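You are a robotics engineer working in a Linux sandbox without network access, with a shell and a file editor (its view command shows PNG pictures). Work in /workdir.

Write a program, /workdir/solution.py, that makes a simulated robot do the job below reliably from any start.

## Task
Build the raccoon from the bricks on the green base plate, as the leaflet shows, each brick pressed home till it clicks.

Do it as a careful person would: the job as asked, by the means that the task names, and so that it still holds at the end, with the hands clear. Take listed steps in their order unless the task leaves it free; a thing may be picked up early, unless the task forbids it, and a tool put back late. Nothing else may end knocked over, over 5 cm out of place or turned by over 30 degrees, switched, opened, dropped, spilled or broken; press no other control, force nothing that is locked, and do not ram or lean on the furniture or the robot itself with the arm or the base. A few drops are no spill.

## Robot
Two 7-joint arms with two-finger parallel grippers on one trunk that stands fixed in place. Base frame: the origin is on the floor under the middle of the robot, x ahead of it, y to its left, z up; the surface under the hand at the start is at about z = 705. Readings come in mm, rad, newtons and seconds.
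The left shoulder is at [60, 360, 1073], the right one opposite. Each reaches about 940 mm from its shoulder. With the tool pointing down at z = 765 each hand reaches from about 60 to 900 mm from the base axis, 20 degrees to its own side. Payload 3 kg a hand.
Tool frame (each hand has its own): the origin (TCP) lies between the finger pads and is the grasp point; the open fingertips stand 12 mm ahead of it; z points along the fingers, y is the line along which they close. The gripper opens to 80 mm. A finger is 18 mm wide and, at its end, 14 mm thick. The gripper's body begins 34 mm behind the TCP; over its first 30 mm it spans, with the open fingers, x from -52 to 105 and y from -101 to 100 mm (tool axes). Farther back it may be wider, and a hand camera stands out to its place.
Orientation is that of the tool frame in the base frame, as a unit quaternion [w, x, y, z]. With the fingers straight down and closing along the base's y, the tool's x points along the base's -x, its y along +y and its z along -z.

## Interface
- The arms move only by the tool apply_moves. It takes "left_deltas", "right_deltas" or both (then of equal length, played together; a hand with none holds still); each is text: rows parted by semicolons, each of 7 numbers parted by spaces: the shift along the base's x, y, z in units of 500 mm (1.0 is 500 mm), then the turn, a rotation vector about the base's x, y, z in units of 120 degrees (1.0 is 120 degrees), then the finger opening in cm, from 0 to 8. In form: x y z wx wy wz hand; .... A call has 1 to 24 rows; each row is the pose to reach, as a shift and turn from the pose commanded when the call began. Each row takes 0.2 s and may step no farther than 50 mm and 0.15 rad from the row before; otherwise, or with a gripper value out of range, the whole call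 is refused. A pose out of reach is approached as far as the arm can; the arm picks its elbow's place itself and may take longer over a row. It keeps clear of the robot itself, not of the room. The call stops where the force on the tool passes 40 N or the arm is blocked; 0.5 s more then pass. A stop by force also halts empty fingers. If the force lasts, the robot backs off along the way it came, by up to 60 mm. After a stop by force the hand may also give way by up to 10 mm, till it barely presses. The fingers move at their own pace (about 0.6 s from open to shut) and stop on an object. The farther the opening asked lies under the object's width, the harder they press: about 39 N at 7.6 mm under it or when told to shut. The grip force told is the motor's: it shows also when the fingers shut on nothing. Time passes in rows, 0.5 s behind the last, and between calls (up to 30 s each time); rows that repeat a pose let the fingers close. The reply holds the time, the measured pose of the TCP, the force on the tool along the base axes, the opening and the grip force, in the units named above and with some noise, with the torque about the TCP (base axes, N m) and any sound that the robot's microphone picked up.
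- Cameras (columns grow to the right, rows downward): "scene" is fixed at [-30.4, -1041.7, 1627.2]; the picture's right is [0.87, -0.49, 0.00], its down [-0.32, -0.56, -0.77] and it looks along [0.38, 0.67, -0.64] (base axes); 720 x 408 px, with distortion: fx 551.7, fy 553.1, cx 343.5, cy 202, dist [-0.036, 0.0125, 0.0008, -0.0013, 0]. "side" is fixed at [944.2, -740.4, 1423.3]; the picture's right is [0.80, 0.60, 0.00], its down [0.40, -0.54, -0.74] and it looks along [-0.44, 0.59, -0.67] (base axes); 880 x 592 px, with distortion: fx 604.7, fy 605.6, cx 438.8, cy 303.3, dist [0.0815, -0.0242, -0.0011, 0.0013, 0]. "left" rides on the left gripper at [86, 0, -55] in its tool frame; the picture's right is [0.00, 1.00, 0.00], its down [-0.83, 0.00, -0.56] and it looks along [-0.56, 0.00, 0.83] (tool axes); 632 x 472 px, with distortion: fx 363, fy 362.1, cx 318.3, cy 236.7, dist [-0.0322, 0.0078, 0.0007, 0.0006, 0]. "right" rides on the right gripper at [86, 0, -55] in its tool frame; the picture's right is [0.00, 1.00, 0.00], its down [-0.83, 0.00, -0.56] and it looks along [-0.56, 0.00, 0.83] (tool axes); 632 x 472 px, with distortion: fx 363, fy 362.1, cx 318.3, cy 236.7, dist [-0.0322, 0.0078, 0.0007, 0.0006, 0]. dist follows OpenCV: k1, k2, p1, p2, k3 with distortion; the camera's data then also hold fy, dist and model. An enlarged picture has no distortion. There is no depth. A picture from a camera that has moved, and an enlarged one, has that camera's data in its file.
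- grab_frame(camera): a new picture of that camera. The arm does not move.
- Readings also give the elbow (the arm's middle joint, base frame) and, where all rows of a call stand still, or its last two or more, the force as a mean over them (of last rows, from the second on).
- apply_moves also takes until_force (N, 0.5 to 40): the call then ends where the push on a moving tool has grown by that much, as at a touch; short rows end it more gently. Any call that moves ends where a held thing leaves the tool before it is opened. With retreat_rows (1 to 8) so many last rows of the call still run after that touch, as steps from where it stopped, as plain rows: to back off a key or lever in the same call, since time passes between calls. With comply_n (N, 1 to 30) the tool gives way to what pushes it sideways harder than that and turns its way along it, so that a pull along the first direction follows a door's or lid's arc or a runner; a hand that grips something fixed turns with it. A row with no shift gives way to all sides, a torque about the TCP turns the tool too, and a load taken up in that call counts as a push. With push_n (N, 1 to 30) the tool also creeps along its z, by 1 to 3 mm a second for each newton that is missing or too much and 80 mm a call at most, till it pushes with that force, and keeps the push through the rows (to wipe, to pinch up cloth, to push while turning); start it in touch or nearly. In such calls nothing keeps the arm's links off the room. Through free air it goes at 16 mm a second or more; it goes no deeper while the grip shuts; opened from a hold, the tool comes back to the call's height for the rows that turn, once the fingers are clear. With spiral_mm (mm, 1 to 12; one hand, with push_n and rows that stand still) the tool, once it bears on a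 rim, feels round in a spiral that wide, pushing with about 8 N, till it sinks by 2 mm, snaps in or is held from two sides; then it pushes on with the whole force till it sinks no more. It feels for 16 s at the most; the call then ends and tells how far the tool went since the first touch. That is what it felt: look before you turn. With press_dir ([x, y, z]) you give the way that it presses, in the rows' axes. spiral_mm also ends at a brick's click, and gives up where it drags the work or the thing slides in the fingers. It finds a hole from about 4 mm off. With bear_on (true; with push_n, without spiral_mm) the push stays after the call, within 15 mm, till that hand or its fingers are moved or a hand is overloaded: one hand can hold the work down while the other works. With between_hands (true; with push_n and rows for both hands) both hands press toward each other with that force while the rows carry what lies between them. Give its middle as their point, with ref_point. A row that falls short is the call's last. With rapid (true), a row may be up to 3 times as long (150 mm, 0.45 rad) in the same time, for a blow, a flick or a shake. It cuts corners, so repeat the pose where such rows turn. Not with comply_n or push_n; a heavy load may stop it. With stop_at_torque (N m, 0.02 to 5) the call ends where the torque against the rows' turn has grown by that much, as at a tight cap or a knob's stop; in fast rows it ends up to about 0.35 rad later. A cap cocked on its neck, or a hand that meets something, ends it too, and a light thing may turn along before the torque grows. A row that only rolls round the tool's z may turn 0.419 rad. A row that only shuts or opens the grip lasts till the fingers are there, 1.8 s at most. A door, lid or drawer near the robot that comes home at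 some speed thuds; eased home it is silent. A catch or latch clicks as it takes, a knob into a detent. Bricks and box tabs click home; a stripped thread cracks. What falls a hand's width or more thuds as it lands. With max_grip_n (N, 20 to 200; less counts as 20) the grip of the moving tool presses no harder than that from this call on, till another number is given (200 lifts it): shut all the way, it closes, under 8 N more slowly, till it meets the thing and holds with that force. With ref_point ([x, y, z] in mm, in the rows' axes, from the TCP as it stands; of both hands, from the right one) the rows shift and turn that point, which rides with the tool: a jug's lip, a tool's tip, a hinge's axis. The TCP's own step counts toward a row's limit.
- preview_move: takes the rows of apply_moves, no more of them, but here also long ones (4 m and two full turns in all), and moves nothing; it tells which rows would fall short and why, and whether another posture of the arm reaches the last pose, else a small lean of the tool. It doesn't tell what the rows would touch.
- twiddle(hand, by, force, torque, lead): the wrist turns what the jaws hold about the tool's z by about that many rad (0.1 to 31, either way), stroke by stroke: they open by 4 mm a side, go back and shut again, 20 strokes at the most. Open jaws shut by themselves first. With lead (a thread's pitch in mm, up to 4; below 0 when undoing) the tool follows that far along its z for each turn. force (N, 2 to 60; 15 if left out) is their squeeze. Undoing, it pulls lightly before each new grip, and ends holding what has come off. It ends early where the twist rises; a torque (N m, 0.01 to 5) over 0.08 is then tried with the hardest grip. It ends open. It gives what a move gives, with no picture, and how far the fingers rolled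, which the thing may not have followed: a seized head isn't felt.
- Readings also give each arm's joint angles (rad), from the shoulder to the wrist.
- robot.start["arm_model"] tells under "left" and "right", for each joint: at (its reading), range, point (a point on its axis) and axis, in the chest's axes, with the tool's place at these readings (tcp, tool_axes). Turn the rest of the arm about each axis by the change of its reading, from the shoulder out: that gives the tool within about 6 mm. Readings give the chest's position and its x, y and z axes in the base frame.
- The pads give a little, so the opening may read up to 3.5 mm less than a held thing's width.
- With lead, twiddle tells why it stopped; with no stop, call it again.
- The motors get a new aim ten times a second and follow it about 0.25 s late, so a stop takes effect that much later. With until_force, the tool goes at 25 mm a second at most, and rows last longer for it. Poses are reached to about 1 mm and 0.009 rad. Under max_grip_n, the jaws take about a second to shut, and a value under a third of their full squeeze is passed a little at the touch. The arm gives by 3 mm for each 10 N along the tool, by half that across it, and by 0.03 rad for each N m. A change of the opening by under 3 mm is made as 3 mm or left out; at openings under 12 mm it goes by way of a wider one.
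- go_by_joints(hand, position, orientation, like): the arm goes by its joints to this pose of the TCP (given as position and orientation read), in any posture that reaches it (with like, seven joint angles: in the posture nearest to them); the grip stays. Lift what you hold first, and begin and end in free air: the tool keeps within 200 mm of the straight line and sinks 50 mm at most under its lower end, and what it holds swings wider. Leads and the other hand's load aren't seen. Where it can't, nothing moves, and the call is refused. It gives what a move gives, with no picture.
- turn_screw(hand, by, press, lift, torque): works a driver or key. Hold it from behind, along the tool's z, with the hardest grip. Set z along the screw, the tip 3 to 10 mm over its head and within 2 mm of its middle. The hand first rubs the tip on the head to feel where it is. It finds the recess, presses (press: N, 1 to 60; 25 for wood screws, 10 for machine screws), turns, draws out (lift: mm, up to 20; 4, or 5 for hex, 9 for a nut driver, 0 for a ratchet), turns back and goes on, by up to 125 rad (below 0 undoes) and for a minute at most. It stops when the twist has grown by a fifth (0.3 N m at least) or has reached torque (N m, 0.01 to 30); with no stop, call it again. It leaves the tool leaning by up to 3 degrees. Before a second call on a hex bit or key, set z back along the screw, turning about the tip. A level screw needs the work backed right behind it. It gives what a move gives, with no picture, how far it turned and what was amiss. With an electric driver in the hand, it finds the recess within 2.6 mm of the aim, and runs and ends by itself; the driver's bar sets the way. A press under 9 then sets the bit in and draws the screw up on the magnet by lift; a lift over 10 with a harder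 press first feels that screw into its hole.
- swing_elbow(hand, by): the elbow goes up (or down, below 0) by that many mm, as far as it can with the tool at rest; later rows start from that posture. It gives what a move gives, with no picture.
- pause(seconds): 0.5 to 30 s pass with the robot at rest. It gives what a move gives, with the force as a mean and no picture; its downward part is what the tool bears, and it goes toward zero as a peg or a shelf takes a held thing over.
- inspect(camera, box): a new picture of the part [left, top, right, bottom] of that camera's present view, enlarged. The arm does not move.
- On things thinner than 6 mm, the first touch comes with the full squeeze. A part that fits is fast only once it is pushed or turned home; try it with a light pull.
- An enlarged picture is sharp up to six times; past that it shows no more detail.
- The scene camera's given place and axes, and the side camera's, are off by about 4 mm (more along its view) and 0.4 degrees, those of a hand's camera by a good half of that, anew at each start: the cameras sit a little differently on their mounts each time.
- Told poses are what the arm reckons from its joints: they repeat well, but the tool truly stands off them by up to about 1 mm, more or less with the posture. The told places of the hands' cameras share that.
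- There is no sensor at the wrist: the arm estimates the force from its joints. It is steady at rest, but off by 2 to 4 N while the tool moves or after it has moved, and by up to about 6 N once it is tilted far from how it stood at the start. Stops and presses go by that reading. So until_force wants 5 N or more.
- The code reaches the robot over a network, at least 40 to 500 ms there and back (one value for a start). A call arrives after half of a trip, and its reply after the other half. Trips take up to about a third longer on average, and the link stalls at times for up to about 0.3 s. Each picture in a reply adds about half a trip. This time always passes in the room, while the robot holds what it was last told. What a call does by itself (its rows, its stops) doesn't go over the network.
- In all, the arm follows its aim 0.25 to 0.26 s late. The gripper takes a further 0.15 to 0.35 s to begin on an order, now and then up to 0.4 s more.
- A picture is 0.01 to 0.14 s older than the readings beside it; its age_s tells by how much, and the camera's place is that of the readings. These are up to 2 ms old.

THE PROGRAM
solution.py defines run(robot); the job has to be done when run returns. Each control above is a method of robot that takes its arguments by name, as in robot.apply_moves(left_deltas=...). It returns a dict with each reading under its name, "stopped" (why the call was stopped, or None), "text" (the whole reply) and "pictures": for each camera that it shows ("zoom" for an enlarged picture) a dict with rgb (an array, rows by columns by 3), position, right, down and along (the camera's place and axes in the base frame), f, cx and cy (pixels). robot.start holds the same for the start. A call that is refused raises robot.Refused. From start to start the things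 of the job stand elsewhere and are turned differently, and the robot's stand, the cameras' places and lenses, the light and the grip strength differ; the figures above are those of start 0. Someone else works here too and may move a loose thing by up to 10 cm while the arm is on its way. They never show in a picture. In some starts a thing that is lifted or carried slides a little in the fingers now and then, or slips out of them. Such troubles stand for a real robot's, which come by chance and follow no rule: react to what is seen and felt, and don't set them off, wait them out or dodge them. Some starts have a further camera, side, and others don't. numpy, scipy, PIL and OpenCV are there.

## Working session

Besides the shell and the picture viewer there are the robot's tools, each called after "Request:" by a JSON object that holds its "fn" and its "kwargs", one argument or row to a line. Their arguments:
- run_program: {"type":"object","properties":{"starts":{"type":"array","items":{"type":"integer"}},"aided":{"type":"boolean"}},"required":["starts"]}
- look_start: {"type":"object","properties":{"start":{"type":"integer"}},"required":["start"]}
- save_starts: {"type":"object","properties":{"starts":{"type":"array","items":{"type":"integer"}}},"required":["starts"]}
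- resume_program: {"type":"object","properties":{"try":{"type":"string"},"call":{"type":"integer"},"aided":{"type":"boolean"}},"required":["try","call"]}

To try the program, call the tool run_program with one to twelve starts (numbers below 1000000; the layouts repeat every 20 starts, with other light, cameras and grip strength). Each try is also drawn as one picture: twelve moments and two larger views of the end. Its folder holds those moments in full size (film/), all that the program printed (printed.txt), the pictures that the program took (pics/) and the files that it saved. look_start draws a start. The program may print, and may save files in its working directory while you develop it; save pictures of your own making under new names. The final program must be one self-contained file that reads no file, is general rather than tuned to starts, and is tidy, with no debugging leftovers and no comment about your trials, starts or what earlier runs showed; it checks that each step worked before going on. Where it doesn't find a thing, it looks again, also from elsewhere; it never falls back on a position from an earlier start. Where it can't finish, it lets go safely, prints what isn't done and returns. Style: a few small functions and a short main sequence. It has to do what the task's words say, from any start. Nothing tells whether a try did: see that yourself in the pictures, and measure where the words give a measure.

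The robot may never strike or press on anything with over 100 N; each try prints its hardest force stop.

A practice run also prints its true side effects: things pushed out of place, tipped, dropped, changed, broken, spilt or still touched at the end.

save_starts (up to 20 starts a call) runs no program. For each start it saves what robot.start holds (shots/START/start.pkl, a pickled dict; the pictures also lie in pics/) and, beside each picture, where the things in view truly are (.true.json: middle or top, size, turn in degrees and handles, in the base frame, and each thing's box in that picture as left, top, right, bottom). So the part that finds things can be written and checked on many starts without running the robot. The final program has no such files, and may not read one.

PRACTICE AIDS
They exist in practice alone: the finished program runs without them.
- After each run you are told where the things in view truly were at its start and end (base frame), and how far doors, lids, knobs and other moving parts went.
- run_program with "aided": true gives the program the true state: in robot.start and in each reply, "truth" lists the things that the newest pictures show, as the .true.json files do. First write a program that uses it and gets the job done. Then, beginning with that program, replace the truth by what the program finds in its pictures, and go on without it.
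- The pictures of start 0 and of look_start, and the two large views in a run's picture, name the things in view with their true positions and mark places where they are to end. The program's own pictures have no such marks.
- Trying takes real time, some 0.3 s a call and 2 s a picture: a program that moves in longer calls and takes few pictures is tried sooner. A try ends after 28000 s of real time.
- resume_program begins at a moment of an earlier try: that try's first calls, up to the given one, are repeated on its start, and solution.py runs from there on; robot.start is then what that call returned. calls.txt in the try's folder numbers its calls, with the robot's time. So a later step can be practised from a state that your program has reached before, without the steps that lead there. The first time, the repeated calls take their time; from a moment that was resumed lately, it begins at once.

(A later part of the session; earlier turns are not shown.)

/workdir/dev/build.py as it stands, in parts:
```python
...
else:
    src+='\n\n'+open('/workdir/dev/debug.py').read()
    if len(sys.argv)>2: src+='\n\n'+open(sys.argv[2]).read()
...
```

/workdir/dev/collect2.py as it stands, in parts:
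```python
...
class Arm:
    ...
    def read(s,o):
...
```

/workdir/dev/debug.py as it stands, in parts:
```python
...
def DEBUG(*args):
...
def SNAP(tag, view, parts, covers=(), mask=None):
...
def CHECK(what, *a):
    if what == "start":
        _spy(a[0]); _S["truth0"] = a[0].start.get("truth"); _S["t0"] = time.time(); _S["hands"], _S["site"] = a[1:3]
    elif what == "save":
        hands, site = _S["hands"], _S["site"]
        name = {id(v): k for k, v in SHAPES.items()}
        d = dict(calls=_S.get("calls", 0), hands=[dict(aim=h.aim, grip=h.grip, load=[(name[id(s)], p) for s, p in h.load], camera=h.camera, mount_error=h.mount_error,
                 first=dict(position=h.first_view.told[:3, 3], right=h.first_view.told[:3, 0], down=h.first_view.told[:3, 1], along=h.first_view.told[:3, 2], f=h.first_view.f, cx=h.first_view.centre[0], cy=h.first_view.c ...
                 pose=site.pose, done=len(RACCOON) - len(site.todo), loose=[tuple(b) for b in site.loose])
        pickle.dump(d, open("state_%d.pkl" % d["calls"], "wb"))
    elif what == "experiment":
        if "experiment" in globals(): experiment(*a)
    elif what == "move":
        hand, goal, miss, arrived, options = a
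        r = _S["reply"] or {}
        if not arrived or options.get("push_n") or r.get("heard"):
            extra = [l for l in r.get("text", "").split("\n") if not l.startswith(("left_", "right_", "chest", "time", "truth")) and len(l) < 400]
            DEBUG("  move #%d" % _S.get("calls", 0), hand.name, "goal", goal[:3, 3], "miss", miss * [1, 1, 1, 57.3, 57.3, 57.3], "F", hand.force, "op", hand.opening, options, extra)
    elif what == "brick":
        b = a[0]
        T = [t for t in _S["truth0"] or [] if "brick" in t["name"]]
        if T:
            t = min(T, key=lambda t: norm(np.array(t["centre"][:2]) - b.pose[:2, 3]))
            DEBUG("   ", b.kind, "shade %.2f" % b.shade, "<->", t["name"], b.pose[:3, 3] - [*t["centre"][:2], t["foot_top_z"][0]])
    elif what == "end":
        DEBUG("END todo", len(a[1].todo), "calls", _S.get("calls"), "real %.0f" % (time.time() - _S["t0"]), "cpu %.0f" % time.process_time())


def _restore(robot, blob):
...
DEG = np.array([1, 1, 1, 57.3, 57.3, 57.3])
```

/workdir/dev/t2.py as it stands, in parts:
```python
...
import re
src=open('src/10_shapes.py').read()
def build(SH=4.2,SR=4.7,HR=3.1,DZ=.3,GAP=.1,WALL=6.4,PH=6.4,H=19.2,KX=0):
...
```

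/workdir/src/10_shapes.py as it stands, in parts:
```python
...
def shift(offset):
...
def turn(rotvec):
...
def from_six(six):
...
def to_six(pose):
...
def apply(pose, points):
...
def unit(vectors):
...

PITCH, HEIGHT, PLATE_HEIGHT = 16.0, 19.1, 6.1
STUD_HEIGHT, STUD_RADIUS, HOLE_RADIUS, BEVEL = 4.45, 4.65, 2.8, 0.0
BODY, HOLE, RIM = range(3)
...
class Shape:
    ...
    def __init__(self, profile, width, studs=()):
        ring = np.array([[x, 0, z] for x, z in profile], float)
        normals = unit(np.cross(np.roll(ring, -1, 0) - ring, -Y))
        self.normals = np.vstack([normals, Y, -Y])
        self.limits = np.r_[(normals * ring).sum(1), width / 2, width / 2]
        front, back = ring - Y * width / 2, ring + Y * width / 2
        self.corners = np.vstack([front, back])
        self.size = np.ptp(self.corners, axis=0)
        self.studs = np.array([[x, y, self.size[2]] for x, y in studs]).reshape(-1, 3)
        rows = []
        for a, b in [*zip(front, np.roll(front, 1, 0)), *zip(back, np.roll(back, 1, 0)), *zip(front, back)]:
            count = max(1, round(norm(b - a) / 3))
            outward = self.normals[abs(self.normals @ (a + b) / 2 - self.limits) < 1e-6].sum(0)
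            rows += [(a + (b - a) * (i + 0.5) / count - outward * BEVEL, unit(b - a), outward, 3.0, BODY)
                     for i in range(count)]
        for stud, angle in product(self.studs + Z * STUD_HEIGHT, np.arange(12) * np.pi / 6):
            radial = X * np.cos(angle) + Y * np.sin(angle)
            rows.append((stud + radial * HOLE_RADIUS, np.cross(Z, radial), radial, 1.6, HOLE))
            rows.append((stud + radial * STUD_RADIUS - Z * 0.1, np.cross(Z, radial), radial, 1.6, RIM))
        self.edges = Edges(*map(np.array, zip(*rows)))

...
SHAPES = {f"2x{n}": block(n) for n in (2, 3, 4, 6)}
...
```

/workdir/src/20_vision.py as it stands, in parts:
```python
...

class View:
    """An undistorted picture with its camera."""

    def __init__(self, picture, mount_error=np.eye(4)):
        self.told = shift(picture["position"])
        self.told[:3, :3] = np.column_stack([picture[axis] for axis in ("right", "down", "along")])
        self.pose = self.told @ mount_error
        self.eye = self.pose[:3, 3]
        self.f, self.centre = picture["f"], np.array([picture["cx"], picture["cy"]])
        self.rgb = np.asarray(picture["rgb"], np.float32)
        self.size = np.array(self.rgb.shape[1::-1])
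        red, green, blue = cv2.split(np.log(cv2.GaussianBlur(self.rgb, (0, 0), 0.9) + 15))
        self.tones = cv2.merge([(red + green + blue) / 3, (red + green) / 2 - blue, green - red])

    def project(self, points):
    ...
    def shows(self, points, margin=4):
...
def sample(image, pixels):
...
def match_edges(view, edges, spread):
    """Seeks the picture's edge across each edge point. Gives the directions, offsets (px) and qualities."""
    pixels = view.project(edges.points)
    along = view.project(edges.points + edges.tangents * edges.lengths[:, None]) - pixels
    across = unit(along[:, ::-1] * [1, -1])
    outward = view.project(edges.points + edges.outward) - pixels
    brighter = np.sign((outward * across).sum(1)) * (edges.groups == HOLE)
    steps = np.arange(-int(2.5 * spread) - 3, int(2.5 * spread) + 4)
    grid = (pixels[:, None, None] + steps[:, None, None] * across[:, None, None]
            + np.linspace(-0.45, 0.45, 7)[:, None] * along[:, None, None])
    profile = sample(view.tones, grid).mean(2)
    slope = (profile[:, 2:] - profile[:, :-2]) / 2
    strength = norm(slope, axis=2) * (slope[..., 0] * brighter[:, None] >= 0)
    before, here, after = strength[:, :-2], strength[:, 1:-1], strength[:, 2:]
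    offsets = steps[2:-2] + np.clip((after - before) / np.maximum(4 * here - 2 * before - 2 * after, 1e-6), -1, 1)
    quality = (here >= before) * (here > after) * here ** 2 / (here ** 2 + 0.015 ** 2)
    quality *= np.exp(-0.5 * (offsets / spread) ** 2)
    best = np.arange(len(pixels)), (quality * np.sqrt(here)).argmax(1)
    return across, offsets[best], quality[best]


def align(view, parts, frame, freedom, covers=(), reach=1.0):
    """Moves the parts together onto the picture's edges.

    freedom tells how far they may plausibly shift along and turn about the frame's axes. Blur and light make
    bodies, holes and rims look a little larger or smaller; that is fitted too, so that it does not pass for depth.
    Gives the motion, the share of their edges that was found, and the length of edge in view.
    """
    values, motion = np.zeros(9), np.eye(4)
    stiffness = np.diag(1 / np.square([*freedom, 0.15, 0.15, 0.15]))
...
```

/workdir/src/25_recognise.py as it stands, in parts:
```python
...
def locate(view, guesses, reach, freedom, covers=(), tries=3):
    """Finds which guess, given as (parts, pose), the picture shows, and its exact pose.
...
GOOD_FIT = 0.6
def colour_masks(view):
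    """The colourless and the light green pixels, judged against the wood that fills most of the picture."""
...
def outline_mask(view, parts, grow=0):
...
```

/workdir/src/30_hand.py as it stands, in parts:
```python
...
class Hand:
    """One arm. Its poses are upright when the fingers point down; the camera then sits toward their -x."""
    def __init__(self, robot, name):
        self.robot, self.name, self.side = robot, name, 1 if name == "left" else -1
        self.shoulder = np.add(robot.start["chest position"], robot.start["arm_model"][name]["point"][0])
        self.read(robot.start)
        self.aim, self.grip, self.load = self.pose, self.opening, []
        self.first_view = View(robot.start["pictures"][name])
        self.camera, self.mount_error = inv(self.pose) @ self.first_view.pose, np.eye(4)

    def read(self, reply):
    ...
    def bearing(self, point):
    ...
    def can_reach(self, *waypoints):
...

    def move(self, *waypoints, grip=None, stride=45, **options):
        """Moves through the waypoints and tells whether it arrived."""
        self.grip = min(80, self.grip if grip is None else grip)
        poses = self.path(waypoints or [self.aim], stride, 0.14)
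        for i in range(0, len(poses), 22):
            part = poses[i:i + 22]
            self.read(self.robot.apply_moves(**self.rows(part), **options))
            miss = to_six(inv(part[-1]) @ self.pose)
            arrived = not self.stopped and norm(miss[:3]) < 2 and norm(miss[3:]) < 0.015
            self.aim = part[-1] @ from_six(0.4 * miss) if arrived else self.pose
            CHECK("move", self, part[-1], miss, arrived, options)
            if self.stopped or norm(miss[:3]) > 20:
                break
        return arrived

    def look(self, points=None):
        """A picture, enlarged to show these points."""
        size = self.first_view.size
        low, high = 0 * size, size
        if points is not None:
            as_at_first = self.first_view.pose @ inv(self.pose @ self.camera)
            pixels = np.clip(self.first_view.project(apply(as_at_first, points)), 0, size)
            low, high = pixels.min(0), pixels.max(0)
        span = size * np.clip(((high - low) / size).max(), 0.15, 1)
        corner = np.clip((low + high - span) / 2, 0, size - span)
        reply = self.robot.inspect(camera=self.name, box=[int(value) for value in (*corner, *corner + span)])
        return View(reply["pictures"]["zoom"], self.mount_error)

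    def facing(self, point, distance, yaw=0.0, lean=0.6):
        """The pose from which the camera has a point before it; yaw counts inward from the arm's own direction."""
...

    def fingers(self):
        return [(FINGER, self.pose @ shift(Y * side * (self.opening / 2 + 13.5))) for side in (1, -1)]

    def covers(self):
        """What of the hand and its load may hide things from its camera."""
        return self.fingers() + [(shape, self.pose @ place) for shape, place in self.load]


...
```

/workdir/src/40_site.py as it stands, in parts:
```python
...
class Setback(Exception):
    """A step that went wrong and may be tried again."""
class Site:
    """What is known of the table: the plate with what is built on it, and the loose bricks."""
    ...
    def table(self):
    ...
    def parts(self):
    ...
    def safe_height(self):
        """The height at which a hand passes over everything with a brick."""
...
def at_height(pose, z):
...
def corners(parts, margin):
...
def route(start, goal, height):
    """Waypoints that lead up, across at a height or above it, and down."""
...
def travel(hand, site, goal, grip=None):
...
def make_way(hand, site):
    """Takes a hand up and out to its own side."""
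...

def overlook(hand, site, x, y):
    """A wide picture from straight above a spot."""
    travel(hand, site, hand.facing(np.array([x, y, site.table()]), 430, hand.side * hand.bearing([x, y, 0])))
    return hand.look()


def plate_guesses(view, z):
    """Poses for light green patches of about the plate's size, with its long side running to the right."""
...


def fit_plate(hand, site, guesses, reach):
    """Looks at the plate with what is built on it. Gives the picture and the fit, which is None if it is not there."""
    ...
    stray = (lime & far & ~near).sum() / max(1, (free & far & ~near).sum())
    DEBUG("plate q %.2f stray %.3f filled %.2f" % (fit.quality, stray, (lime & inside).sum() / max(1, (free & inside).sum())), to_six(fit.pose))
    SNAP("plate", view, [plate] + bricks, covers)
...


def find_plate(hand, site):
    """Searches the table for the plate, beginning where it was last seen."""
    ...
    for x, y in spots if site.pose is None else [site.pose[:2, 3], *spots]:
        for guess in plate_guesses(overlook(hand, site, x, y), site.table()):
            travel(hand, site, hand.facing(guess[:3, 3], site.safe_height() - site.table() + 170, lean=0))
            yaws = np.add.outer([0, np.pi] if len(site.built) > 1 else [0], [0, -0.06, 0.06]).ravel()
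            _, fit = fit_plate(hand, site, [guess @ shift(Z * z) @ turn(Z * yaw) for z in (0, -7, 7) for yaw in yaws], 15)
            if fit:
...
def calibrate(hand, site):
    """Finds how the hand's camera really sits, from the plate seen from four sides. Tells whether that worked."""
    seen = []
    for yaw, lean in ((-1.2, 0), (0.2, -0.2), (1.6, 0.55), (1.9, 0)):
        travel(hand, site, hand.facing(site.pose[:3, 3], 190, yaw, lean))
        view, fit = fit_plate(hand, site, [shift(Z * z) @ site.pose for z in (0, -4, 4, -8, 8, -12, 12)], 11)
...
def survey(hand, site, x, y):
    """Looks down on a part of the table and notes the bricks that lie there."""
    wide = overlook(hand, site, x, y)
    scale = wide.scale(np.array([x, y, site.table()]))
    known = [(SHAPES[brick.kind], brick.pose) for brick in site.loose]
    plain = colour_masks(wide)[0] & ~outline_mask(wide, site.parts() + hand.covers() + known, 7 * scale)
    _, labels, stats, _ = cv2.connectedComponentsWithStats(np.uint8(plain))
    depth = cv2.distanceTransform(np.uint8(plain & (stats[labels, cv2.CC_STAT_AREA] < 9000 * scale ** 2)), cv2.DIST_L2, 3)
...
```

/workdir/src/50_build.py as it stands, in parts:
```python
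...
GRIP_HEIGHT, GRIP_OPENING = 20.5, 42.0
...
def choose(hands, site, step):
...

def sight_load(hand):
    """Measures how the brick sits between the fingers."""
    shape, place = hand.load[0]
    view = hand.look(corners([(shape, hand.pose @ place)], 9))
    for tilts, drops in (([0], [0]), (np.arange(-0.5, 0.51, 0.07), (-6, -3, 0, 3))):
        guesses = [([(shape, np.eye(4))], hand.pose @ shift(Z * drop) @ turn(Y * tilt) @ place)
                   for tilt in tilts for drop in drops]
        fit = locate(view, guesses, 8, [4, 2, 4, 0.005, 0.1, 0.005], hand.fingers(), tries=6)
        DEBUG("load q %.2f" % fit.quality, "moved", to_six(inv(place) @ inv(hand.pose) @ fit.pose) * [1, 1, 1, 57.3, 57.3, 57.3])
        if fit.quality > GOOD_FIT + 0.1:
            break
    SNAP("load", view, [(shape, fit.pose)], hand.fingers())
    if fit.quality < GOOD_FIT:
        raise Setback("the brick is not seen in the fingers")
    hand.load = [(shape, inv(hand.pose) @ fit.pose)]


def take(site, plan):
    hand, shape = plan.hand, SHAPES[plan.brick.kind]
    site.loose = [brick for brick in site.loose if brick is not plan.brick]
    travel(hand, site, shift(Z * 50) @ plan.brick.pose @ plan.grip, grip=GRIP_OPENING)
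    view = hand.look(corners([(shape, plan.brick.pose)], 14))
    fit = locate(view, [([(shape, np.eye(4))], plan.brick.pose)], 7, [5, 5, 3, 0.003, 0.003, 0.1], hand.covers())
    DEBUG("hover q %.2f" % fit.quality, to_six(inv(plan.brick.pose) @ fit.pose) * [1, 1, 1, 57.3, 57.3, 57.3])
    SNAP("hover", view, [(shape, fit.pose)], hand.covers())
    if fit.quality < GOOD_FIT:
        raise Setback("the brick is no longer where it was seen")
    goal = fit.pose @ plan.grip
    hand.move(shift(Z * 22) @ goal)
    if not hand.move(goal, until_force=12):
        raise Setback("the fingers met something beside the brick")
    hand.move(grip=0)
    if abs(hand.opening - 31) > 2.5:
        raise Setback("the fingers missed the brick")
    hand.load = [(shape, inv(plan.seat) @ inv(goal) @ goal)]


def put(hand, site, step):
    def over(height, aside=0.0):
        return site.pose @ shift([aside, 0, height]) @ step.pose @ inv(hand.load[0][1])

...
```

```bash
cd /workdir; python3 - <<'E'
s=open('src/20_vision.py').read()
s=s.replace('''        red, green, blue = cv2.split(np.log(cv2.GaussianBlur(self.rgb, (0, 0), 0.9) + 15))
        self.tones = cv2.merge([(red + green + blue) / 3, (red + green) / 2 - blue, green - red])
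''','''        self.smooth = cv2.GaussianBlur(self.rgb, (0, 0), 0.9) + 15
        self.tones = np.log(self.smooth) @ TONES
''')
s=s.replace('''

class View:''','''
TONES = np.float32([[1 / 3, 1 / 3, 1 / 3], [0.5, 0.5, -1], [-1, 1, 0]]).T  # from RGB to lightness, warmth, green


class View:''',1)
a=s.index("    profile = sample(view.tones, grid)"); b=s.index("def align")
s=s[:a]+'''    profile = sample(view.smooth, grid).mean(2)
    slope = (profile[:, 2:] - profile[:, :-2]) / 2
    strength = norm(slope @ TONES, axis=2) * (slope.sum(2) * brighter[:, None] >= 0)
    contrast = norm(slope / profile[:, 1:-1] @ TONES, axis=2)[:, 1:-1]
    before, here, after = strength[:, :-2], strength[:, 1:-1], strength[:, 2:]
    offsets = steps[2:-2] + np.clip((after - before) / np.maximum(4 * here - 2 * before - 2 * after, 1e-6), -1, 1)
    quality = (here >= before) * (here > after) * contrast ** 2 / (contrast ** 2 + 0.015 ** 2)
    quality *= np.exp(-0.5 * (offsets / spread) ** 2)
    best = np.arange(len(pixels)), (quality * np.sqrt(contrast)).argmax(1)
    return across, offsets[best], quality[best]


'''+s[b:]
open('src/20_vision.py','w').write(s)
E
head -12 src/20_vision.py; python3 dev/t9.py
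```

```text
# ---------------------------------------------------------------- fitting shapes to pictures

TONES = np.float32([[1 / 3, 1 / 3, 1 / 3], [0.5, 0.5, -1], [-1, 1, 0]]).T  # from RGB to lightness, warmth, green


class View:
    """An undistorted picture with its camera."""

    def __init__(self, picture, mount_error=np.eye(4)):
        self.told = shift(picture["position"])
        self.told[:3, :3] = np.column_stack([picture[axis] for axis in ("right", "down", "along")])
        self.pose = self.told @ mount_error
b_foot 0.505 +- 0.031
b_top 0.046 +- 0.016
b_side -0.120 +- 0.005
b_holez -0.104 +- 0.014
b_rimz -0.034 +- 0.014
b_hole 0.073 +- 0.005
b_rim -0.061 +- 0.005
p_foot 0.281 +- 0.034
p_side -0.085 +- 0.006
p_holez -0.207 +- 0.012
p_rimz -0.169 +- 0.012
p_hole 0.038 +- 0.002
p_rim -0.029 +- 0.002
zoomscale -0.000 +- 5.000
[0.046, 0.102, 0.042, 0.061, 0.046, 0.102, 0.041, 0.062, 0.053, 0.084, 0.04, 0.045, 0.047, 0.09, 0.039, 0.041, 0.05, 0.096, 0.044, 0.038, 0.059, 0.087, 0.056, 0.046, 0.066, 0.089, 0.049, 0.05]
[ 0.    0.02 -0.03] [ 0.   -0.06  0.08 -0.    0.01  0.  ] 439.1 760.7
[ 0.11  0.13 -0.03] [ 0.06 -0.    0.24 -0.01  0.02  0.01] 474.4 902.5
[ 0.01  0.11 -0.02] [-0.25  0.1   0.07 -0.    0.02 -0.02] 501.3 1042.7
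[ 0.18  0.25 -0.12] [ 0.1   0.08 -0.06  0.02  0.02 -0.05] 413.4 1235.6
[ 0.22  0.23 -0.06] [ 0.26 -0.04 -0.15 -0.02 -0.   -0.01] 360.2 1036.3
[0.03 0.02 0.17] [ 0.21 -0.08  0.07 -0.   -0.07  0.06] 570.2 1249.6
[-0.03  0.06  0.1 ] [ 0.06  0.22 -0.09  0.02  0.01  0.  ] 533.3 1023.5
```

```bash
cd /workdir; python3 - <<'E'
s=open('src/10_shapes.py').read()
s=s.replace("PITCH, HEIGHT, PLATE_HEIGHT = 16.0, 19.1, 6.1","PITCH, HEIGHT, PLATE_HEIGHT = 16.0, 19.2, 6.4")
s=s.replace("BEVEL = 4.45, 4.65, 2.8, 0.0","BEVEL, FOOT_BEVEL = 4.25, 4.6, 2.85, 0.1, 0.4")
s=s.replace('''            rows += [(a + (b - a) * (i + 0.5) / count - outward * BEVEL, unit(b - a), outward, 3.0, BODY)
                     for i in range(count)]
''','''            start = a - outward * BEVEL + Z * FOOT_BEVEL * (outward[2] < 0)
            rows += [(start + (b - a) * (i + 0.5) / count, unit(b - a), outward, 3.0, BODY) for i in range(count)]
''')
s=s.replace("stud + radial * STUD_RADIUS - Z * 0.1,","stud + radial * STUD_RADIUS,")
open('src/10_shapes.py','w').write(s)

s=open('src/30_hand.py').read()
s=s.replace('''        self.aim, self.grip, self.load = self.pose, self.opening, []
        self.first_view = View(robot.start["pictures"][name])
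        self.camera, self.mount_error = inv(self.pose) @ self.first_view.pose, np.eye(4)
''','''        self.aim, self.grip = self.pose, self.opening
        self.lens = View(robot.start["pictures"][name])
        self.camera, self.mount_error = inv(self.pose) @ self.lens.pose, np.eye(4)
        self.load = []  # the brick that it holds, as (shape, pose before the camera)
''')
s=s.replace("def move(self, *waypoints, grip=None, stride=45, **options):","def move(self, *waypoints, grip=None, stride=45, pressing=False, **options):")
s=s.replace('''            self.aim = part[-1] @ from_six(0.4 * miss) if arrived else self.pose
''','''            if pressing and not self.stopped:
                self.aim = part[-1]
            else:
                self.aim = part[-1] @ from_six(0.4 * miss) if arrived else self.pose
''')
s=s.replace('CHECK("move", self, part[-1], miss, arrived, options)','CHECK("move", self, part[-1], miss, arrived or pressing, options)')
s=s.replace("self.first_view","self.lens")
s=s.replace('''        return View(reply["pictures"]["zoom"], self.mount_error)
''','''        view = View(reply["pictures"]["zoom"], self.mount_error)
        self.camera = inv(self.pose) @ view.pose
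        return view
''')
a=s.index("    def facing"); b=s.index("    def fingers")
s=s[:a]+'''    def facing(self, point, distance, yaw=0.0, lean=0.0, roll=0.0):
        """The pose from which the camera has a point before it. Yaw and roll count toward the other arm."""
        attitude = turn(Z * (self.bearing(point) - self.side * yaw)) @ turn(Y * lean + X * self.side * roll)
        return shift(point) @ attitude @ shift(-apply(self.camera, distance * unit(Z - 0.12 * Y)))

    def held(self):
        """The pose of the brick in the hand."""
        return self.camera @ self.load[0][1]

'''+s[b:]
s=s.replace("[(shape, self.pose @ place) for shape, place in self.load]","[(shape, self.pose @ self.camera @ place) for shape, place in self.load]")
open('src/30_hand.py','w').write(s)

s=open('src/40_site.py').read()
a=s.index("def overlook"); b=s.index("def plate_guesses")
s=s[:a]+'''def overlook(hand, site, x, y, distance=430):
    """Brings the camera above a spot, looking down as steeply as the arm's reach allows."""
    for lean in (0.6, 0.3, 0, -0.3):
        goal = hand.facing(np.array([x, y, site.table()]), distance, hand.side * hand.bearing([x, y, 0]) / 2, lean)
        goal = at_height(goal, max(goal[2, 3], site.safe_height()))
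        if hand.can_reach(*route(hand.aim, goal, site.safe_height())):
            break
    travel(hand, site, goal)


'''+s[b:]
s=s.replace('''        for guess in plate_guesses(overlook(hand, site, x, y), site.table()):
            travel(hand, site, hand.facing(guess[:3, 3], site.safe_height() - site.table() + 170, lean=0))
''','''        overlook(hand, site, x, y)
        for guess in plate_guesses(hand.look(), site.table()):
            overlook(hand, site, *guess[:2, 3], site.safe_height() - site.table() + 160)
''')
s=s.replace('''for yaw, lean in ((-1.2, 0), (0.2, -0.2), (1.6, 0.55), (1.9, 0)):
        travel(hand, site, hand.facing(site.pose[:3, 3], 190, yaw, lean))''','''for attitude in ((-1.2, 0, 0), (0, 0, -0.55), (0.5, -0.2, 0), (1.9, 0, 0)):
        travel(hand, site, hand.facing(site.pose[:3, 3], 190, *attitude))''')
s=s.replace('''    wide = overlook(hand, site, x, y)
''','''    overlook(hand, site, x, y)
    wide = hand.look()
''')
s=s.replace('''    known = [(SHAPES[brick.kind], brick.pose) for brick in site.loose]
    plain = colour_masks(wide)[0] & ~outline_mask(wide, site.parts() + hand.covers() + known, 7 * scale)
''','''    hidden = outline_mask(wide, site.parts() + hand.covers(), 7 * scale)
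    site.loose = [brick for brick in site.loose if not wide.shows(brick.pose[:3, 3], 40)
                  or hidden[tuple(np.int32(wide.project(brick.pose[:3, 3]))[::-1])]]
    plain = colour_masks(wide)[0] & ~hidden
''')
open('src/40_site.py','w').write(s)

s=open('src/50_build.py').read()
a=s.index("def sight_load")
s=s[:a]+'''def sight_load(hand):
    """Measures how the brick sits between the fingers."""
    shape = hand.load[0][0]
    view = hand.look(corners([(shape, hand.pose @ hand.held())], 9))
    for tilts, drops in (([0], [0]), (np.arange(-0.5, 0.51, 0.07), (-6, -3, 0, 3))):
        guesses = [([(shape, np.eye(4))], hand.pose @ shift(Z * drop) @ turn(Y * tilt) @ hand.held())
                   for tilt in tilts for drop in drops]
        fit = locate(view, guesses, 8, [4, 2, 4, 0.005, 0.1, 0.005], hand.fingers(), tries=6)
        DEBUG("load q %.2f" % fit.quality, "moved", to_six(inv(hand.pose @ hand.held()) @ fit.pose) * DEG) if fit.quality < 0.75 or norm(to_six(inv(hand.pose @ hand.held()) @ fit.pose) * DEG) > 1.5 else 0
        if fit.quality > GOOD_FIT + 0.1:
            break
    SNAP("load", view, [(shape, fit.pose)], hand.fingers())
    if fit.quality < GOOD_FIT:
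        raise Setback("the brick is not seen in the fingers")
    hand.load = [(shape, inv(view.pose) @ fit.pose)]


def sight_both(hand, site, step, reach):
    """Measures the held brick and the model. Gives how the brick stands off its seat."""
    sight_load(hand)
    _, fit = fit_plate(hand, site, [site.pose], reach)
    if not fit:
        raise Setback("the plate is no longer where it was seen")
    DEBUG("  plate moved", to_six(inv(site.pose) @ fit.pose) * DEG) if norm(to_six(inv(site.pose) @ fit.pose) * DEG) > 2.5 else 0
    site.pose = fit.pose
    return to_six(inv(site.pose @ step.pose) @ hand.pose @ hand.held())


def take(site, plan):
    hand, shape = plan.hand, SHAPES[plan.brick.kind]
    site.loose = [brick for brick in site.loose if brick is not plan.brick]
    site.mislaid = plan.brick.pose
    travel(hand, site, shift(Z * 50) @ plan.brick.pose @ plan.grip, grip=GRIP_OPENING)
    view = hand.look(corners([(shape, plan.brick.pose)], 14))
    fit = locate(view, [([(shape, np.eye(4))], plan.brick.pose)], 7, [5, 5, 3, 0.003, 0.003, 0.1], hand.covers())
    DEBUG("hover q %.2f" % fit.quality, to_six(inv(plan.brick.pose) @ fit.pose) * DEG, "z %.1f" % fit.pose[2, 3])
    SNAP("hover", view, [(shape, fit.pose)], hand.covers())
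    if fit.quality < GOOD_FIT:
        raise Setback("the brick is no longer where it was seen")
    goal = fit.pose @ plan.grip
    hand.move(shift(Z * 22) @ goal)
    if not hand.move(goal, until_force=12):
        raise Setback("the fingers met something beside the brick")
    hand.move(grip=0)
    if abs(hand.opening - 31) > 2.5:
        raise Setback("the fingers missed the brick")
    hand.load = [(shape, inv(hand.camera) @ inv(plan.seat))]


def press_home(hand, site, step):
    def over(height, along=0.0, aside=0.0):
        return site.pose @ shift([aside, 0, height]) @ step.pose @ shift(X * along) @ inv(hand.held())

    travel(hand, site, over(60))
    sight_both(hand, site, step, 8)
    hand.move(over(25, 0, 3), over(11, 0, 3), over(11, 0, 3))
    sight_both(hand, site, step, 4)
    hand.move(over(6.5, 0, 2), over(6.5))
    for along in (0, 0, 0.5, -0.5, 0, 1, -1, 0):
        hand.move(over(6.5, along), over(6.5, along), pressing=True)
        hand.move(over(-1, along), over(-1, along), stride=1.5, pressing=True)
        DEBUG("  touch F", hand.force, "click", hand.clicked)
        if hand.clicked:
            break
        off = sight_both(hand, site, step, 4)
        DEBUG("  PROBE", step.colour, step.kind, along, off * DEG, "F", hand.force, "held", to_six(hand.held())[:3])
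        if off[2] < 3.6:
            for depth in range(7):
                hand.move(shift(-Z * 1.5) @ hand.aim, pressing=True)
                DEBUG("  press F", hand.force, "click", hand.clicked)
                if hand.clicked or hand.stopped:
                    break
            break
    clicked = hand.clicked
    DEBUG("  SEATED", step.colour, step.kind, clicked, sight_both(hand, site, step, 4) * DEG, "held", to_six(hand.held())[:3])
    hand.move(hand.pose, pressing=True)
    hand.move(grip=GRIP_OPENING)
    hand.load = []
    hand.move(shift(Z * 70) @ hand.aim)
    site.built.append((SHAPES[step.kind], step.pose))
    site.todo.pop(0)
    view, fit = fit_plate(hand, site, [site.pose], 8)
    if fit:
        site.pose = fit.pose
        *rest, brick = site.parts()
        motion, quality, _ = align(view, [brick], brick[1], [3, 3, 3, 0.05, 0.05, 0.05], rest + hand.covers(), 2)
        DEBUG("  VERIFY q %.2f" % quality, to_six(inv(brick[1]) @ motion @ brick[1]) * DEG)
    if not clicked:
        raise SystemExit("no click")


def add_brick(hands, site):
    step = site.todo[0]
    for attempt in range(3):
        try:
            CHECK("save")
            plan = choose(hands, site, step)
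            take(site, plan)
            press_home(plan.hand, site, step)
            return
        except Setback as setback:
            print("Setback:", setback)
            if plan.hand.load and plan.hand.opening > 20:
                raise
            plan.hand.load = []
            plan.hand.move(grip=GRIP_OPENING)
            survey(plan.hand, site, *site.mislaid[:2, 3])
    raise Setback("too many setbacks")


def run(robot):
    hands, site = [Hand(robot, "left"), Hand(robot, "right")], Site()
    CHECK("start", robot, hands, site)
    try:
        make_way(hands[1], site)
        find_plate(hands[0], site)
        for hand in hands:
            calibrate(hand, site)
            survey(hand, site, 470, site.pose[1, 3] + hand.side * 300)
            make_way(hand, site)
        while site.todo:
            add_brick(hands, site)
    except (Setback, SystemExit) as setback:
        print("Not done:", setback)
    CHECK("end", robot, site)
'''
open('src/50_build.py','w').write(s)
s=open('src/40_site.py').read()
s=s.replace('''(free & inside).sum())), to_six(fit.pose))''','''(free & inside).sum())), to_six(fit.pose)) if fit.quality < 0.75 or stray > 0.02 else 0''')
open('src/40_site.py','w').write(s)
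s=open('dev/debug.py').read().replace('first_view','lens').replace('if not arrived or options.get("push_n") or r.get("heard"):','if not arrived or r.get("stopped") or r.get("heard") not in (None, "click"):')
s=s.replace('''("left_", "right_", "chest", "time", "truth"))''','''("left_", "right_", "chest", "time", "truth", "left joints", "right joints"))''')
s=s.replace('''    elif what == "end":
''','''    elif what == "end":
        print("\\n" * 3000)
''')
open('dev/debug.py','w').write(s)
E
python3 dev/t8.py | tail -5; python3 dev/build.py dev
```

```text
101 [-0.02 -0.02  3.81 -0.2  -0.34  0.06] [-0.    0.1  -0.06] [-0.02 -0.03  0.02] q 0.87 0.73 [  -1.32   -0.06  -19.29   -0.11   -0.06 -179.81]
105 [-0.04 -0.02  3.75  0.09 -0.03  0.11] [ 0.    0.11 -0.05] [-0.03 -0.02  0.02] q 0.88 0.74 [  -1.32   -0.06  -19.29   -0.14   -0.01 -179.79]
110 [-0.02  0.01  3.72  0.22 -0.01  0.02] [-0.01  0.11 -0.05] [-0.02 -0.02  0.02] q 0.88 0.74 [  -1.32   -0.08  -19.28   -0.12   -0.11 -179.85]
114 [-0.05 -0.03  3.76 -0.15 -0.33  0.06] [ 0.    0.12 -0.05] [-0.02 -0.02  0.01] q 0.88 0.74 [  -1.33   -0.07  -19.27   -0.15   -0.03 -179.82]
7.273970757217147
dev 882 lines; longest 223
```

Request:
{"fn": "run_program", "kwargs": {
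  "starts": [0,3],
  "aided": true
}}

```text
start 0: the program ran to its end; ended at 340 s after 326 calls; force stops 2, the hardest at 40 N; side effects: none; picture: runs/013_start0/film.png
truly, at the start (base frame, mm): light green base plate middle [500.0, -199.0, 710.0], turned -160.0 degrees; black two-by-three brick middle [535.0, 159.0, 723.0], turned 101.0 degrees; black two-by-three brick middle [597.0, -432.0, 723.0], turned -176.0 degrees; black two-by-two brick middle [596.0, -369.0, 723.0], turned 94.0 degrees; grey two-by-six brick middle [526.0, -401.0, 723.0], turned 92.0 degrees; white two-by-two brick middle [617.0, 107.0, 723.0], turned 95.0 degrees; white two-by-two brick middle [586.0, 278.0, 723.0], turned 96.0 degrees; grey two-by-two sloped brick middle [606.0, -514.0, 723.0], turned -161.0 degrees; grey two-by-two sloped brick middle [445.0, -568.0, 723.0], turned 147.0 degrees; black two-by-two sloped brick middle [468.0, 120.0, 723.0], turned 101.0 degrees; white two-by-four brick middle [518.0, 250.0, 723.0], turned -79.0 degrees; black two-by-six brick middle [452.0, 229.0, 723.0], turned -81.0 degrees; grey two-by-four brick middle [598.0, 193.0, 723.0], turned 100.0 degrees; black two-by-two sloped brick middle [553.0, -538.0, 723.0], turned -105.0 degrees; black two-by-two sloped brick middle [434.0, -357.0, 723.0], turned -19.0 degrees; wooden play tray middle [539.0, 172.0, 712.0], turned -81.0 degrees
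truly, at the end (base frame, mm): light green base plate middle [502.0, -201.0, 710.0], turned -160.0 degrees; black two-by-three brick middle [484.0, -199.0, 723.0], turned 110.0 degrees; black two-by-three brick middle [544.0, -177.0, 723.0], turned -70.0 degrees; black two-by-two brick middle [457.0, -217.0, 723.0], turned 110.0 degrees; grey two-by-six brick middle [517.0, -196.0, 742.0], turned 20.0 degrees; white two-by-two brick middle [517.0, -196.0, 762.0], turned 20.0 degrees; white two-by-two brick middle [457.0, -217.0, 742.0], turned 20.0 degrees; grey two-by-two sloped brick middle [487.0, -207.0, 761.0], turned -160.0 degrees; grey two-by-two sloped brick middle [547.0, -185.0, 761.0], turned 20.0 degrees; black two-by-two sloped brick middle [468.0, 120.0, 723.0], turned 101.0 degrees; white two-by-four brick middle [518.0, 250.0, 723.0], turned -79.0 degrees; black two-by-six brick middle [452.0, 229.0, 723.0], turned -81.0 degrees; grey two-by-four brick middle [598.0, 193.0, 723.0], turned 100.0 degrees; black two-by-two sloped brick middle [553.0, -537.0, 723.0], turned -104.0 degrees; black two-by-two sloped brick middle [457.0, -218.0, 765.0], turned 20.0 degrees; left birch drawer middle [531.0, -156.0, 591.0], slid to 0.0 (shut 0.0, open 304.0)
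truly, parts that move: left birch drawer slides from 0 (shut) to 304 (open) mm: 0 at the start, 0 to 0 on the way, 0 at the end































































































































































































































































































































































































































































































































































































































































































































































































































































































































































































































































































































































































































































































































































































































































































































































































































































































































































































































































































































































































































































































































































































































































































































































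























































































































































































[339.8] END todo 5 calls 326 real 508 cpu 39

start 3: the program ran to its end; ended at 348 s after 305 calls; force stops 0; side effects: none; picture: runs/013_start3/film.png
truly, at the start (base frame, mm): light green base plate middle [488.0, 44.0, 710.0], turned 2.0 degrees; black two-by-three brick middle [541.0, 311.0, 723.0], turned 95.0 degrees; black two-by-three brick middle [449.0, -319.0, 723.0], turned 83.0 degrees; black two-by-two brick middle [587.0, -265.0, 723.0], turned 33.0 degrees; grey two-by-six brick middle [528.0, -277.0, 723.0], turned 84.0 degrees; white two-by-two brick middle [618.0, 251.0, 723.0], turned 89.0 degrees; white two-by-two brick middle [605.0, 424.0, 723.0], turned 90.0 degrees; grey two-by-two sloped brick middle [611.0, -333.0, 723.0], turned 28.0 degrees; grey two-by-two sloped brick middle [522.0, -449.0, 723.0], turned -108.0 degrees; black two-by-two sloped brick middle [471.0, 280.0, 723.0], turned 95.0 degrees; white two-by-four brick middle [534.0, 403.0, 723.0], turned -85.0 degrees; black two-by-six brick middle [466.0, 389.0, 723.0], turned -87.0 degrees; grey two-by-four brick middle [608.0, 338.0, 723.0], turned 94.0 degrees; black two-by-two sloped brick middle [559.0, -404.0, 723.0], turned 85.0 degrees; black two-by-two sloped brick middle [439.0, -249.0, 723.0], turned -165.0 degrees; wooden play tray middle [547.0, 324.0, 712.0], turned -87.0 degrees
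truly, at the end (base frame, mm): light green base plate middle [492.0, 47.0, 710.0], turned 2.0 degrees; black two-by-three brick middle [540.0, 57.0, 723.0], turned 93.0 degrees; black two-by-three brick middle [476.0, 54.0, 723.0], turned 92.0 degrees; black two-by-two brick middle [445.0, 44.0, 723.0], turned 2.0 degrees; grey two-by-six brick middle [508.0, 47.0, 742.0], turned 2.0 degrees; white two-by-two brick middle [509.0, 47.0, 762.0], turned -178.0 degrees; white two-by-two brick middle [445.0, 44.0, 742.0], turned 92.0 degrees; grey two-by-two sloped brick middle [540.0, 49.0, 762.0], turned 2.0 degrees; grey two-by-two sloped brick middle [477.0, 46.0, 762.0], turned -177.0 degrees; black two-by-two sloped brick middle [471.0, 280.0, 723.0], turned 95.0 degrees; white two-by-four brick middle [534.0, 403.0, 723.0], turned -85.0 degrees; black two-by-six brick middle [466.0, 389.0, 723.0], turned -87.0 degrees; grey two-by-four brick middle [608.0, 338.0, 723.0], turned 94.0 degrees; black two-by-two sloped brick middle [444.0, 44.0, 765.0], turned 2.0 degrees; black two-by-two sloped brick middle [439.0, -249.0, 723.0], turned -165.0 degrees; left birch drawer middle [531.0, -6.0, 591.0], slid to 0.0 (shut 0.0, open 304.0)
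truly, parts that move: left birch drawer slides from 0 (shut) to 304 (open) mm: 0 at the start, 0 to 0 on the way, 0 at the end































































































































































































































































































































































































































































































































































































































































































































































































































































































































































































































































































































































































































































































































































































































































































































































































































































































































































































































































































































































































































































































































































































































































































































































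























































































































































































[347.6] END todo 5 calls 301 real 521 cpu 27
```

```bash
cd /workdir; grep -v '^$' runs/013_start0/printed.txt | grep -v -E 'recognise|<->' | cut -c1-200
```

```text
[ 23.1] calibrate left 4 [ 1.49  0.11 -2.28 -0.    0.   -0.    0.31  1.64  1.93  0.01] worst 2.4
[ 74.0] calibrate right 4 [ 0.41  1.    5.07 -0.   -0.    0.   -1.34 -1.06  1.58  0.  ] worst 1.9
[ 91.0] plan black 2x3 right cost 0.1 [ 0.  -0.  20.5] wrist [-33.8   44.14]
[ 95.0] hover q 0.93 [-0.48  0.52  0.57 -0.01 -0.09 -0.01] z 712.0
[110.0]   touch F [-1.9 -0.3 13.1] click False
[110.0]   PROBE black 2x3 0 [-0.03  0.02  3.14  0.16 -0.04  0.12] F [-1.9 -0.3 13.1] held [  1.9    1.03 -20.64]
[111.5]   press F [-2.5 -0.5 15.6] click False
[112.3]   press F [-3.2 -1.  18.3] click False
[113.2]   press F [-3.1 -0.7 15.7] click True
[113.2]   SEATED black 2x3 True [0.04 0.03 0.42 0.21 0.   0.11] held [  1.92   0.81 -20.54]
[116.9]   VERIFY q 0.85 [-0.2   0.15  0.02  0.52  0.29 -0.09]
[121.9] plan black 2x3 left cost 1.0 [-0.  -0.  20.5] wrist [-11.56  28.08]
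[125.5] hover q 0.92 [ 0.22  0.17  0.57  0.03 -0.03  0.04] z 710.6
[132.9] load q 0.84 moved [ 0.26  1.46 -0.07 -0.22  0.08 -0.09]
[139.3]   touch F [-2.3  1.6  6.9] click False
[139.3]   PROBE black 2x3 0 [ 0.3   0.07  3.06  0.24 -0.07 -0.13] F [-2.3  1.6  6.9] held [  0.21   0.73 -20.34]
[140.9]   press F [-0.2  2.6 10. ] click False
[141.7]   press F [-1.1  4.1 13.1] click False
[142.6]   press F [-1.3  4.3 15.1] click False
[143.4]   press F [-2.6  2.2 15.3] click False
[144.2]   press F [-2.7  2.4 16. ] click True
[144.2]   SEATED black 2x3 True [ 0.18  0.09 -0.03  0.02 -0.08 -0.26] held [  0.28   0.92 -20.3 ]
[148.0]   VERIFY q 0.87 [-0.07  0.1   0.04  0.33  0.04 -0.09]
[151.6] plan black 2x2 right cost 0.1 [-0.  -0.  20.5] wrist [-40.15 -44.72]
[155.4] hover q 0.93 [-0.79  0.43  1.09  0.01 -0.09  0.02] z 711.6
[162.7]   plate moved [2.04 0.05 1.56 0.03 0.02 0.21]
[169.3]   touch F [-0.4 -2.1 10. ] click False
[169.3]   PROBE black 2x2 0 [-0.37 -0.15  2.35  0.32 -0.01 -0.07] F [-0.4 -2.1 10. ] held [  0.29   0.69 -19.68]
[170.7]   press F [-0.4  0.2  9.4] click True
[170.7]   SEATED black 2x2 True [-0.36 -0.13  0.2   0.29 -0.   -0.1 ] held [  0.28   0.54 -20.04]
[174.5]   VERIFY q 0.78 [-0.62 -0.25 -0.3  -0.27  0.52  0.21]
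[174.5] plan grey 2x6 right cost 0.1 [-0.   0.  20.5] wrist [ 51.73 -44.72]
[177.9] hover q 0.85 [ 0.57  0.84  0.01 -0.02  0.01 -0.  ] z 711.5
[191.9]   touch F [-0.6  0.5  9.2] click False
[191.9]   PROBE grey 2x6 0 [ 0.02 -0.03  3.34 -0.09  0.41  0.1 ] F [-0.6  0.5  9.2] held [ -0.82   0.74 -20.62]
[193.3]   press F [-2.3 -0.6 16.4] click False
[194.2]   press F [-2.5 -0.6 17.1] click False
[195.0]   press F [-3.5 -1.  20.4] click False
[195.8]   press F [-2.1 -0.3 18.6] click True
[195.8]   SEATED grey 2x6 True [-0.12 -0.01 -0.01 -0.12  0.34  0.07] held [ -0.77   0.5  -20.65]
[199.7]   VERIFY q 0.86 [-0.29 -0.04 -0.46 -0.2   0.24  0.03]
[203.6] plan white 2x2 left cost 1.1 [ 0.   0.  20.5] wrist [-30.72 -59.56]
[207.0] hover q 0.91 [-1.49  0.32  0.84 -0.06  0.01  0.05] z 710.7
[221.8]   touch F [-2.4  0.7  8.6] click False
[221.8] load q 0.74 moved [ 0.11  0.01 -0.04  0.02 -0.06  0.05]
[221.8]   PROBE white 2x2 0 [ 0.07  0.15  3.03  0.22 -0.07  0.08] F [-2.4  0.7  8.6] held [ -0.48   0.42 -20.33]
[223.2]   press F [-1.7  0.6 10.3] click False
[224.0]   press F [-1.  -0.4  8.3] click False
[224.9]   press F [-2.   0.2 10.1] click True
[224.9] load q 0.74 moved [ 0.22  0.01 -0.11  0.05 -0.01  0.05]
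[224.9]   SEATED white 2x2 True [ 0.46  0.17 -0.12  0.33 -0.09  0.13] held [ -0.46   0.47 -20.18]
[228.6]   VERIFY q 0.89 [ 0.08  0.03 -0.23  0.01  0.14 -0.17]
[234.0] plan grey slope right cost 1.7 [ 3.   0.  20.5] wrist [130.08 -45.24]
[239.0] hover q 0.87 [-0.79  0.11  1.43  0.01  0.02 -0.15] z 711.3
[254.2]   touch F [-0.8 -2.2  9.1] click False
[254.2]   PROBE grey slope 0 [-0.38  0.66  3.45 -0.19  0.04 -0.14] F [-0.8 -2.2  9.1] held [  1.58   0.84 -21.07]
[255.7]   press F [-2.6 -3.  13.8] click False
[256.6]   press F [-3.1 -3.7 16.6] click False
[257.4]   press F [-4.3 -4.4 21.5] click False
[258.2]   press F [-4.4 -2.6 23.3] click False
[259.1]   press F [-6.1 -3.1 28.2] click False
[259.9]   press F [-8.3 -3.6 31.7] click False
[260.6]   move #241 right goal [ 544.35 -184.28  760.24] miss [ 2.08 -0.32  9.62  0.02  0.04 -0.1 ] F [-1.  -0.1  0.8] op 30.7 {} ['heard: click', 'stops so far: 1, the hardest at 40 N', 'stopped in r
[260.6]   press F [-1.  -0.1  0.8] click True
[260.6] load q 0.86 moved [ 0.54  0.05  1.15  0.14 -0.88  0.03]
[260.6]   SEATED grey slope True [-1.   -0.17 -0.71  0.02 -0.77 -0.11] held [  0.55   0.55 -19.81]
[264.3]   VERIFY q 0.79 [-0.79 -0.07 -1.    0.03  0.3   0.34]
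[264.3] plan white 2x2 right cost 1.6 [-0.  -0.  20.5] wrist [ 10.25 -45.13]
[267.9] hover q 0.86 [-1.87  1.06  0.98  0.04 -0.01  0.05] z 711.6
[282.3]   touch F [-3.  -0.7 10. ] click False
[282.3]   PROBE white 2x2 0 [-0.61 -0.12  2.62  0.13  0.14  0.03] F [-3.  -0.7 10. ] held [ -0.28   0.41 -19.25]
[283.8]   press F [-3.5 -2.1 11.3] click False
[284.6]   press F [-3.1 -2.2 11. ] click True
[284.6]   SEATED white 2x2 True [-0.59 -0.1   0.06  0.16  0.15  0.01] held [ -0.75   0.64 -19.3 ]
[288.3]   VERIFY q 0.82 [-0.03 -0.07  0.19 -0.1   0.49  0.03]
[288.3] plan grey slope right cost 0.1 [ 3.   0.  20.5] wrist [-10.48 -45.35]
[292.3] hover q 0.88 [ 0.3   1.19  0.97  0.04 -0.03 -0.01] z 711.7
[307.0]   touch F [-2.8 -2.4  9.2] click False
[307.0]   PROBE grey slope 0 [ 0.34  0.11  2.53 -0.11  0.09 -0.03] F [-2.8 -2.4  9.2] held [ -3.85   0.48 -20.12]
[308.5]   press F [-3.3 -1.8  9. ] click False
[309.4]   press F [-3.2 -2.  12.1] click True
[309.4]   SEATED grey slope True [ 0.6   0.1  -0.25 -0.04  0.03 -0.08] held [ -3.27   0.45 -20.31]
[312.9]   VERIFY q 0.82 [ 1.06  0.18 -0.83  0.55 -1.48  0.54]
[312.9] plan black slope right cost 0.1 [ 3.   0.  20.5] wrist [-64.63 -45.03]
[316.4] hover q 0.93 [-0.89 -0.62  0.82 -0.08  0.13  0.07] z 710.6
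[329.9]   touch F [-3.2 -2.2 11.9] click False
[329.9]   PROBE black slope 0 [ 0.06  0.24  3.29  0.05  0.   -0.01] F [-3.2 -2.2 11.9] held [  2.49   0.83 -19.93]
[331.3]   press F [-4.9 -3.3 18.1] click False
[332.2]   press F [-5.7 -3.5 21. ] click False
[333.0]   press F [-7.1 -4.  26.6] click False
[333.8]   press F [-7.5 -4.4 29.2] click False
[334.7]   press F [-8.6 -4.4 34.6] click False
[335.7]   move #320 right goal [ 453.44 -218.72  760.49] miss [ 1.07 -0.57 13.49 -0.22 -0.1   0.  ] F [ 1.4 -0.6  3.6] op 30.7 {} ['stops so far: 2, the hardest at 40 N', 'stopped in row 1 (right hand
[335.7]   press F [ 1.4 -0.6  3.6] click False
[335.7]   SEATED black slope False [-0.77  0.62  3.43  0.13 -0.04 -0.02] held [  2.47   0.71 -19.84]
[339.8]   VERIFY q 0.65 [ 0.16 -0.21  1.36 -0.61 -2.82  0.11]
Not done: no click
[339.8] END todo 5 calls 326 real 508 cpu 39
```

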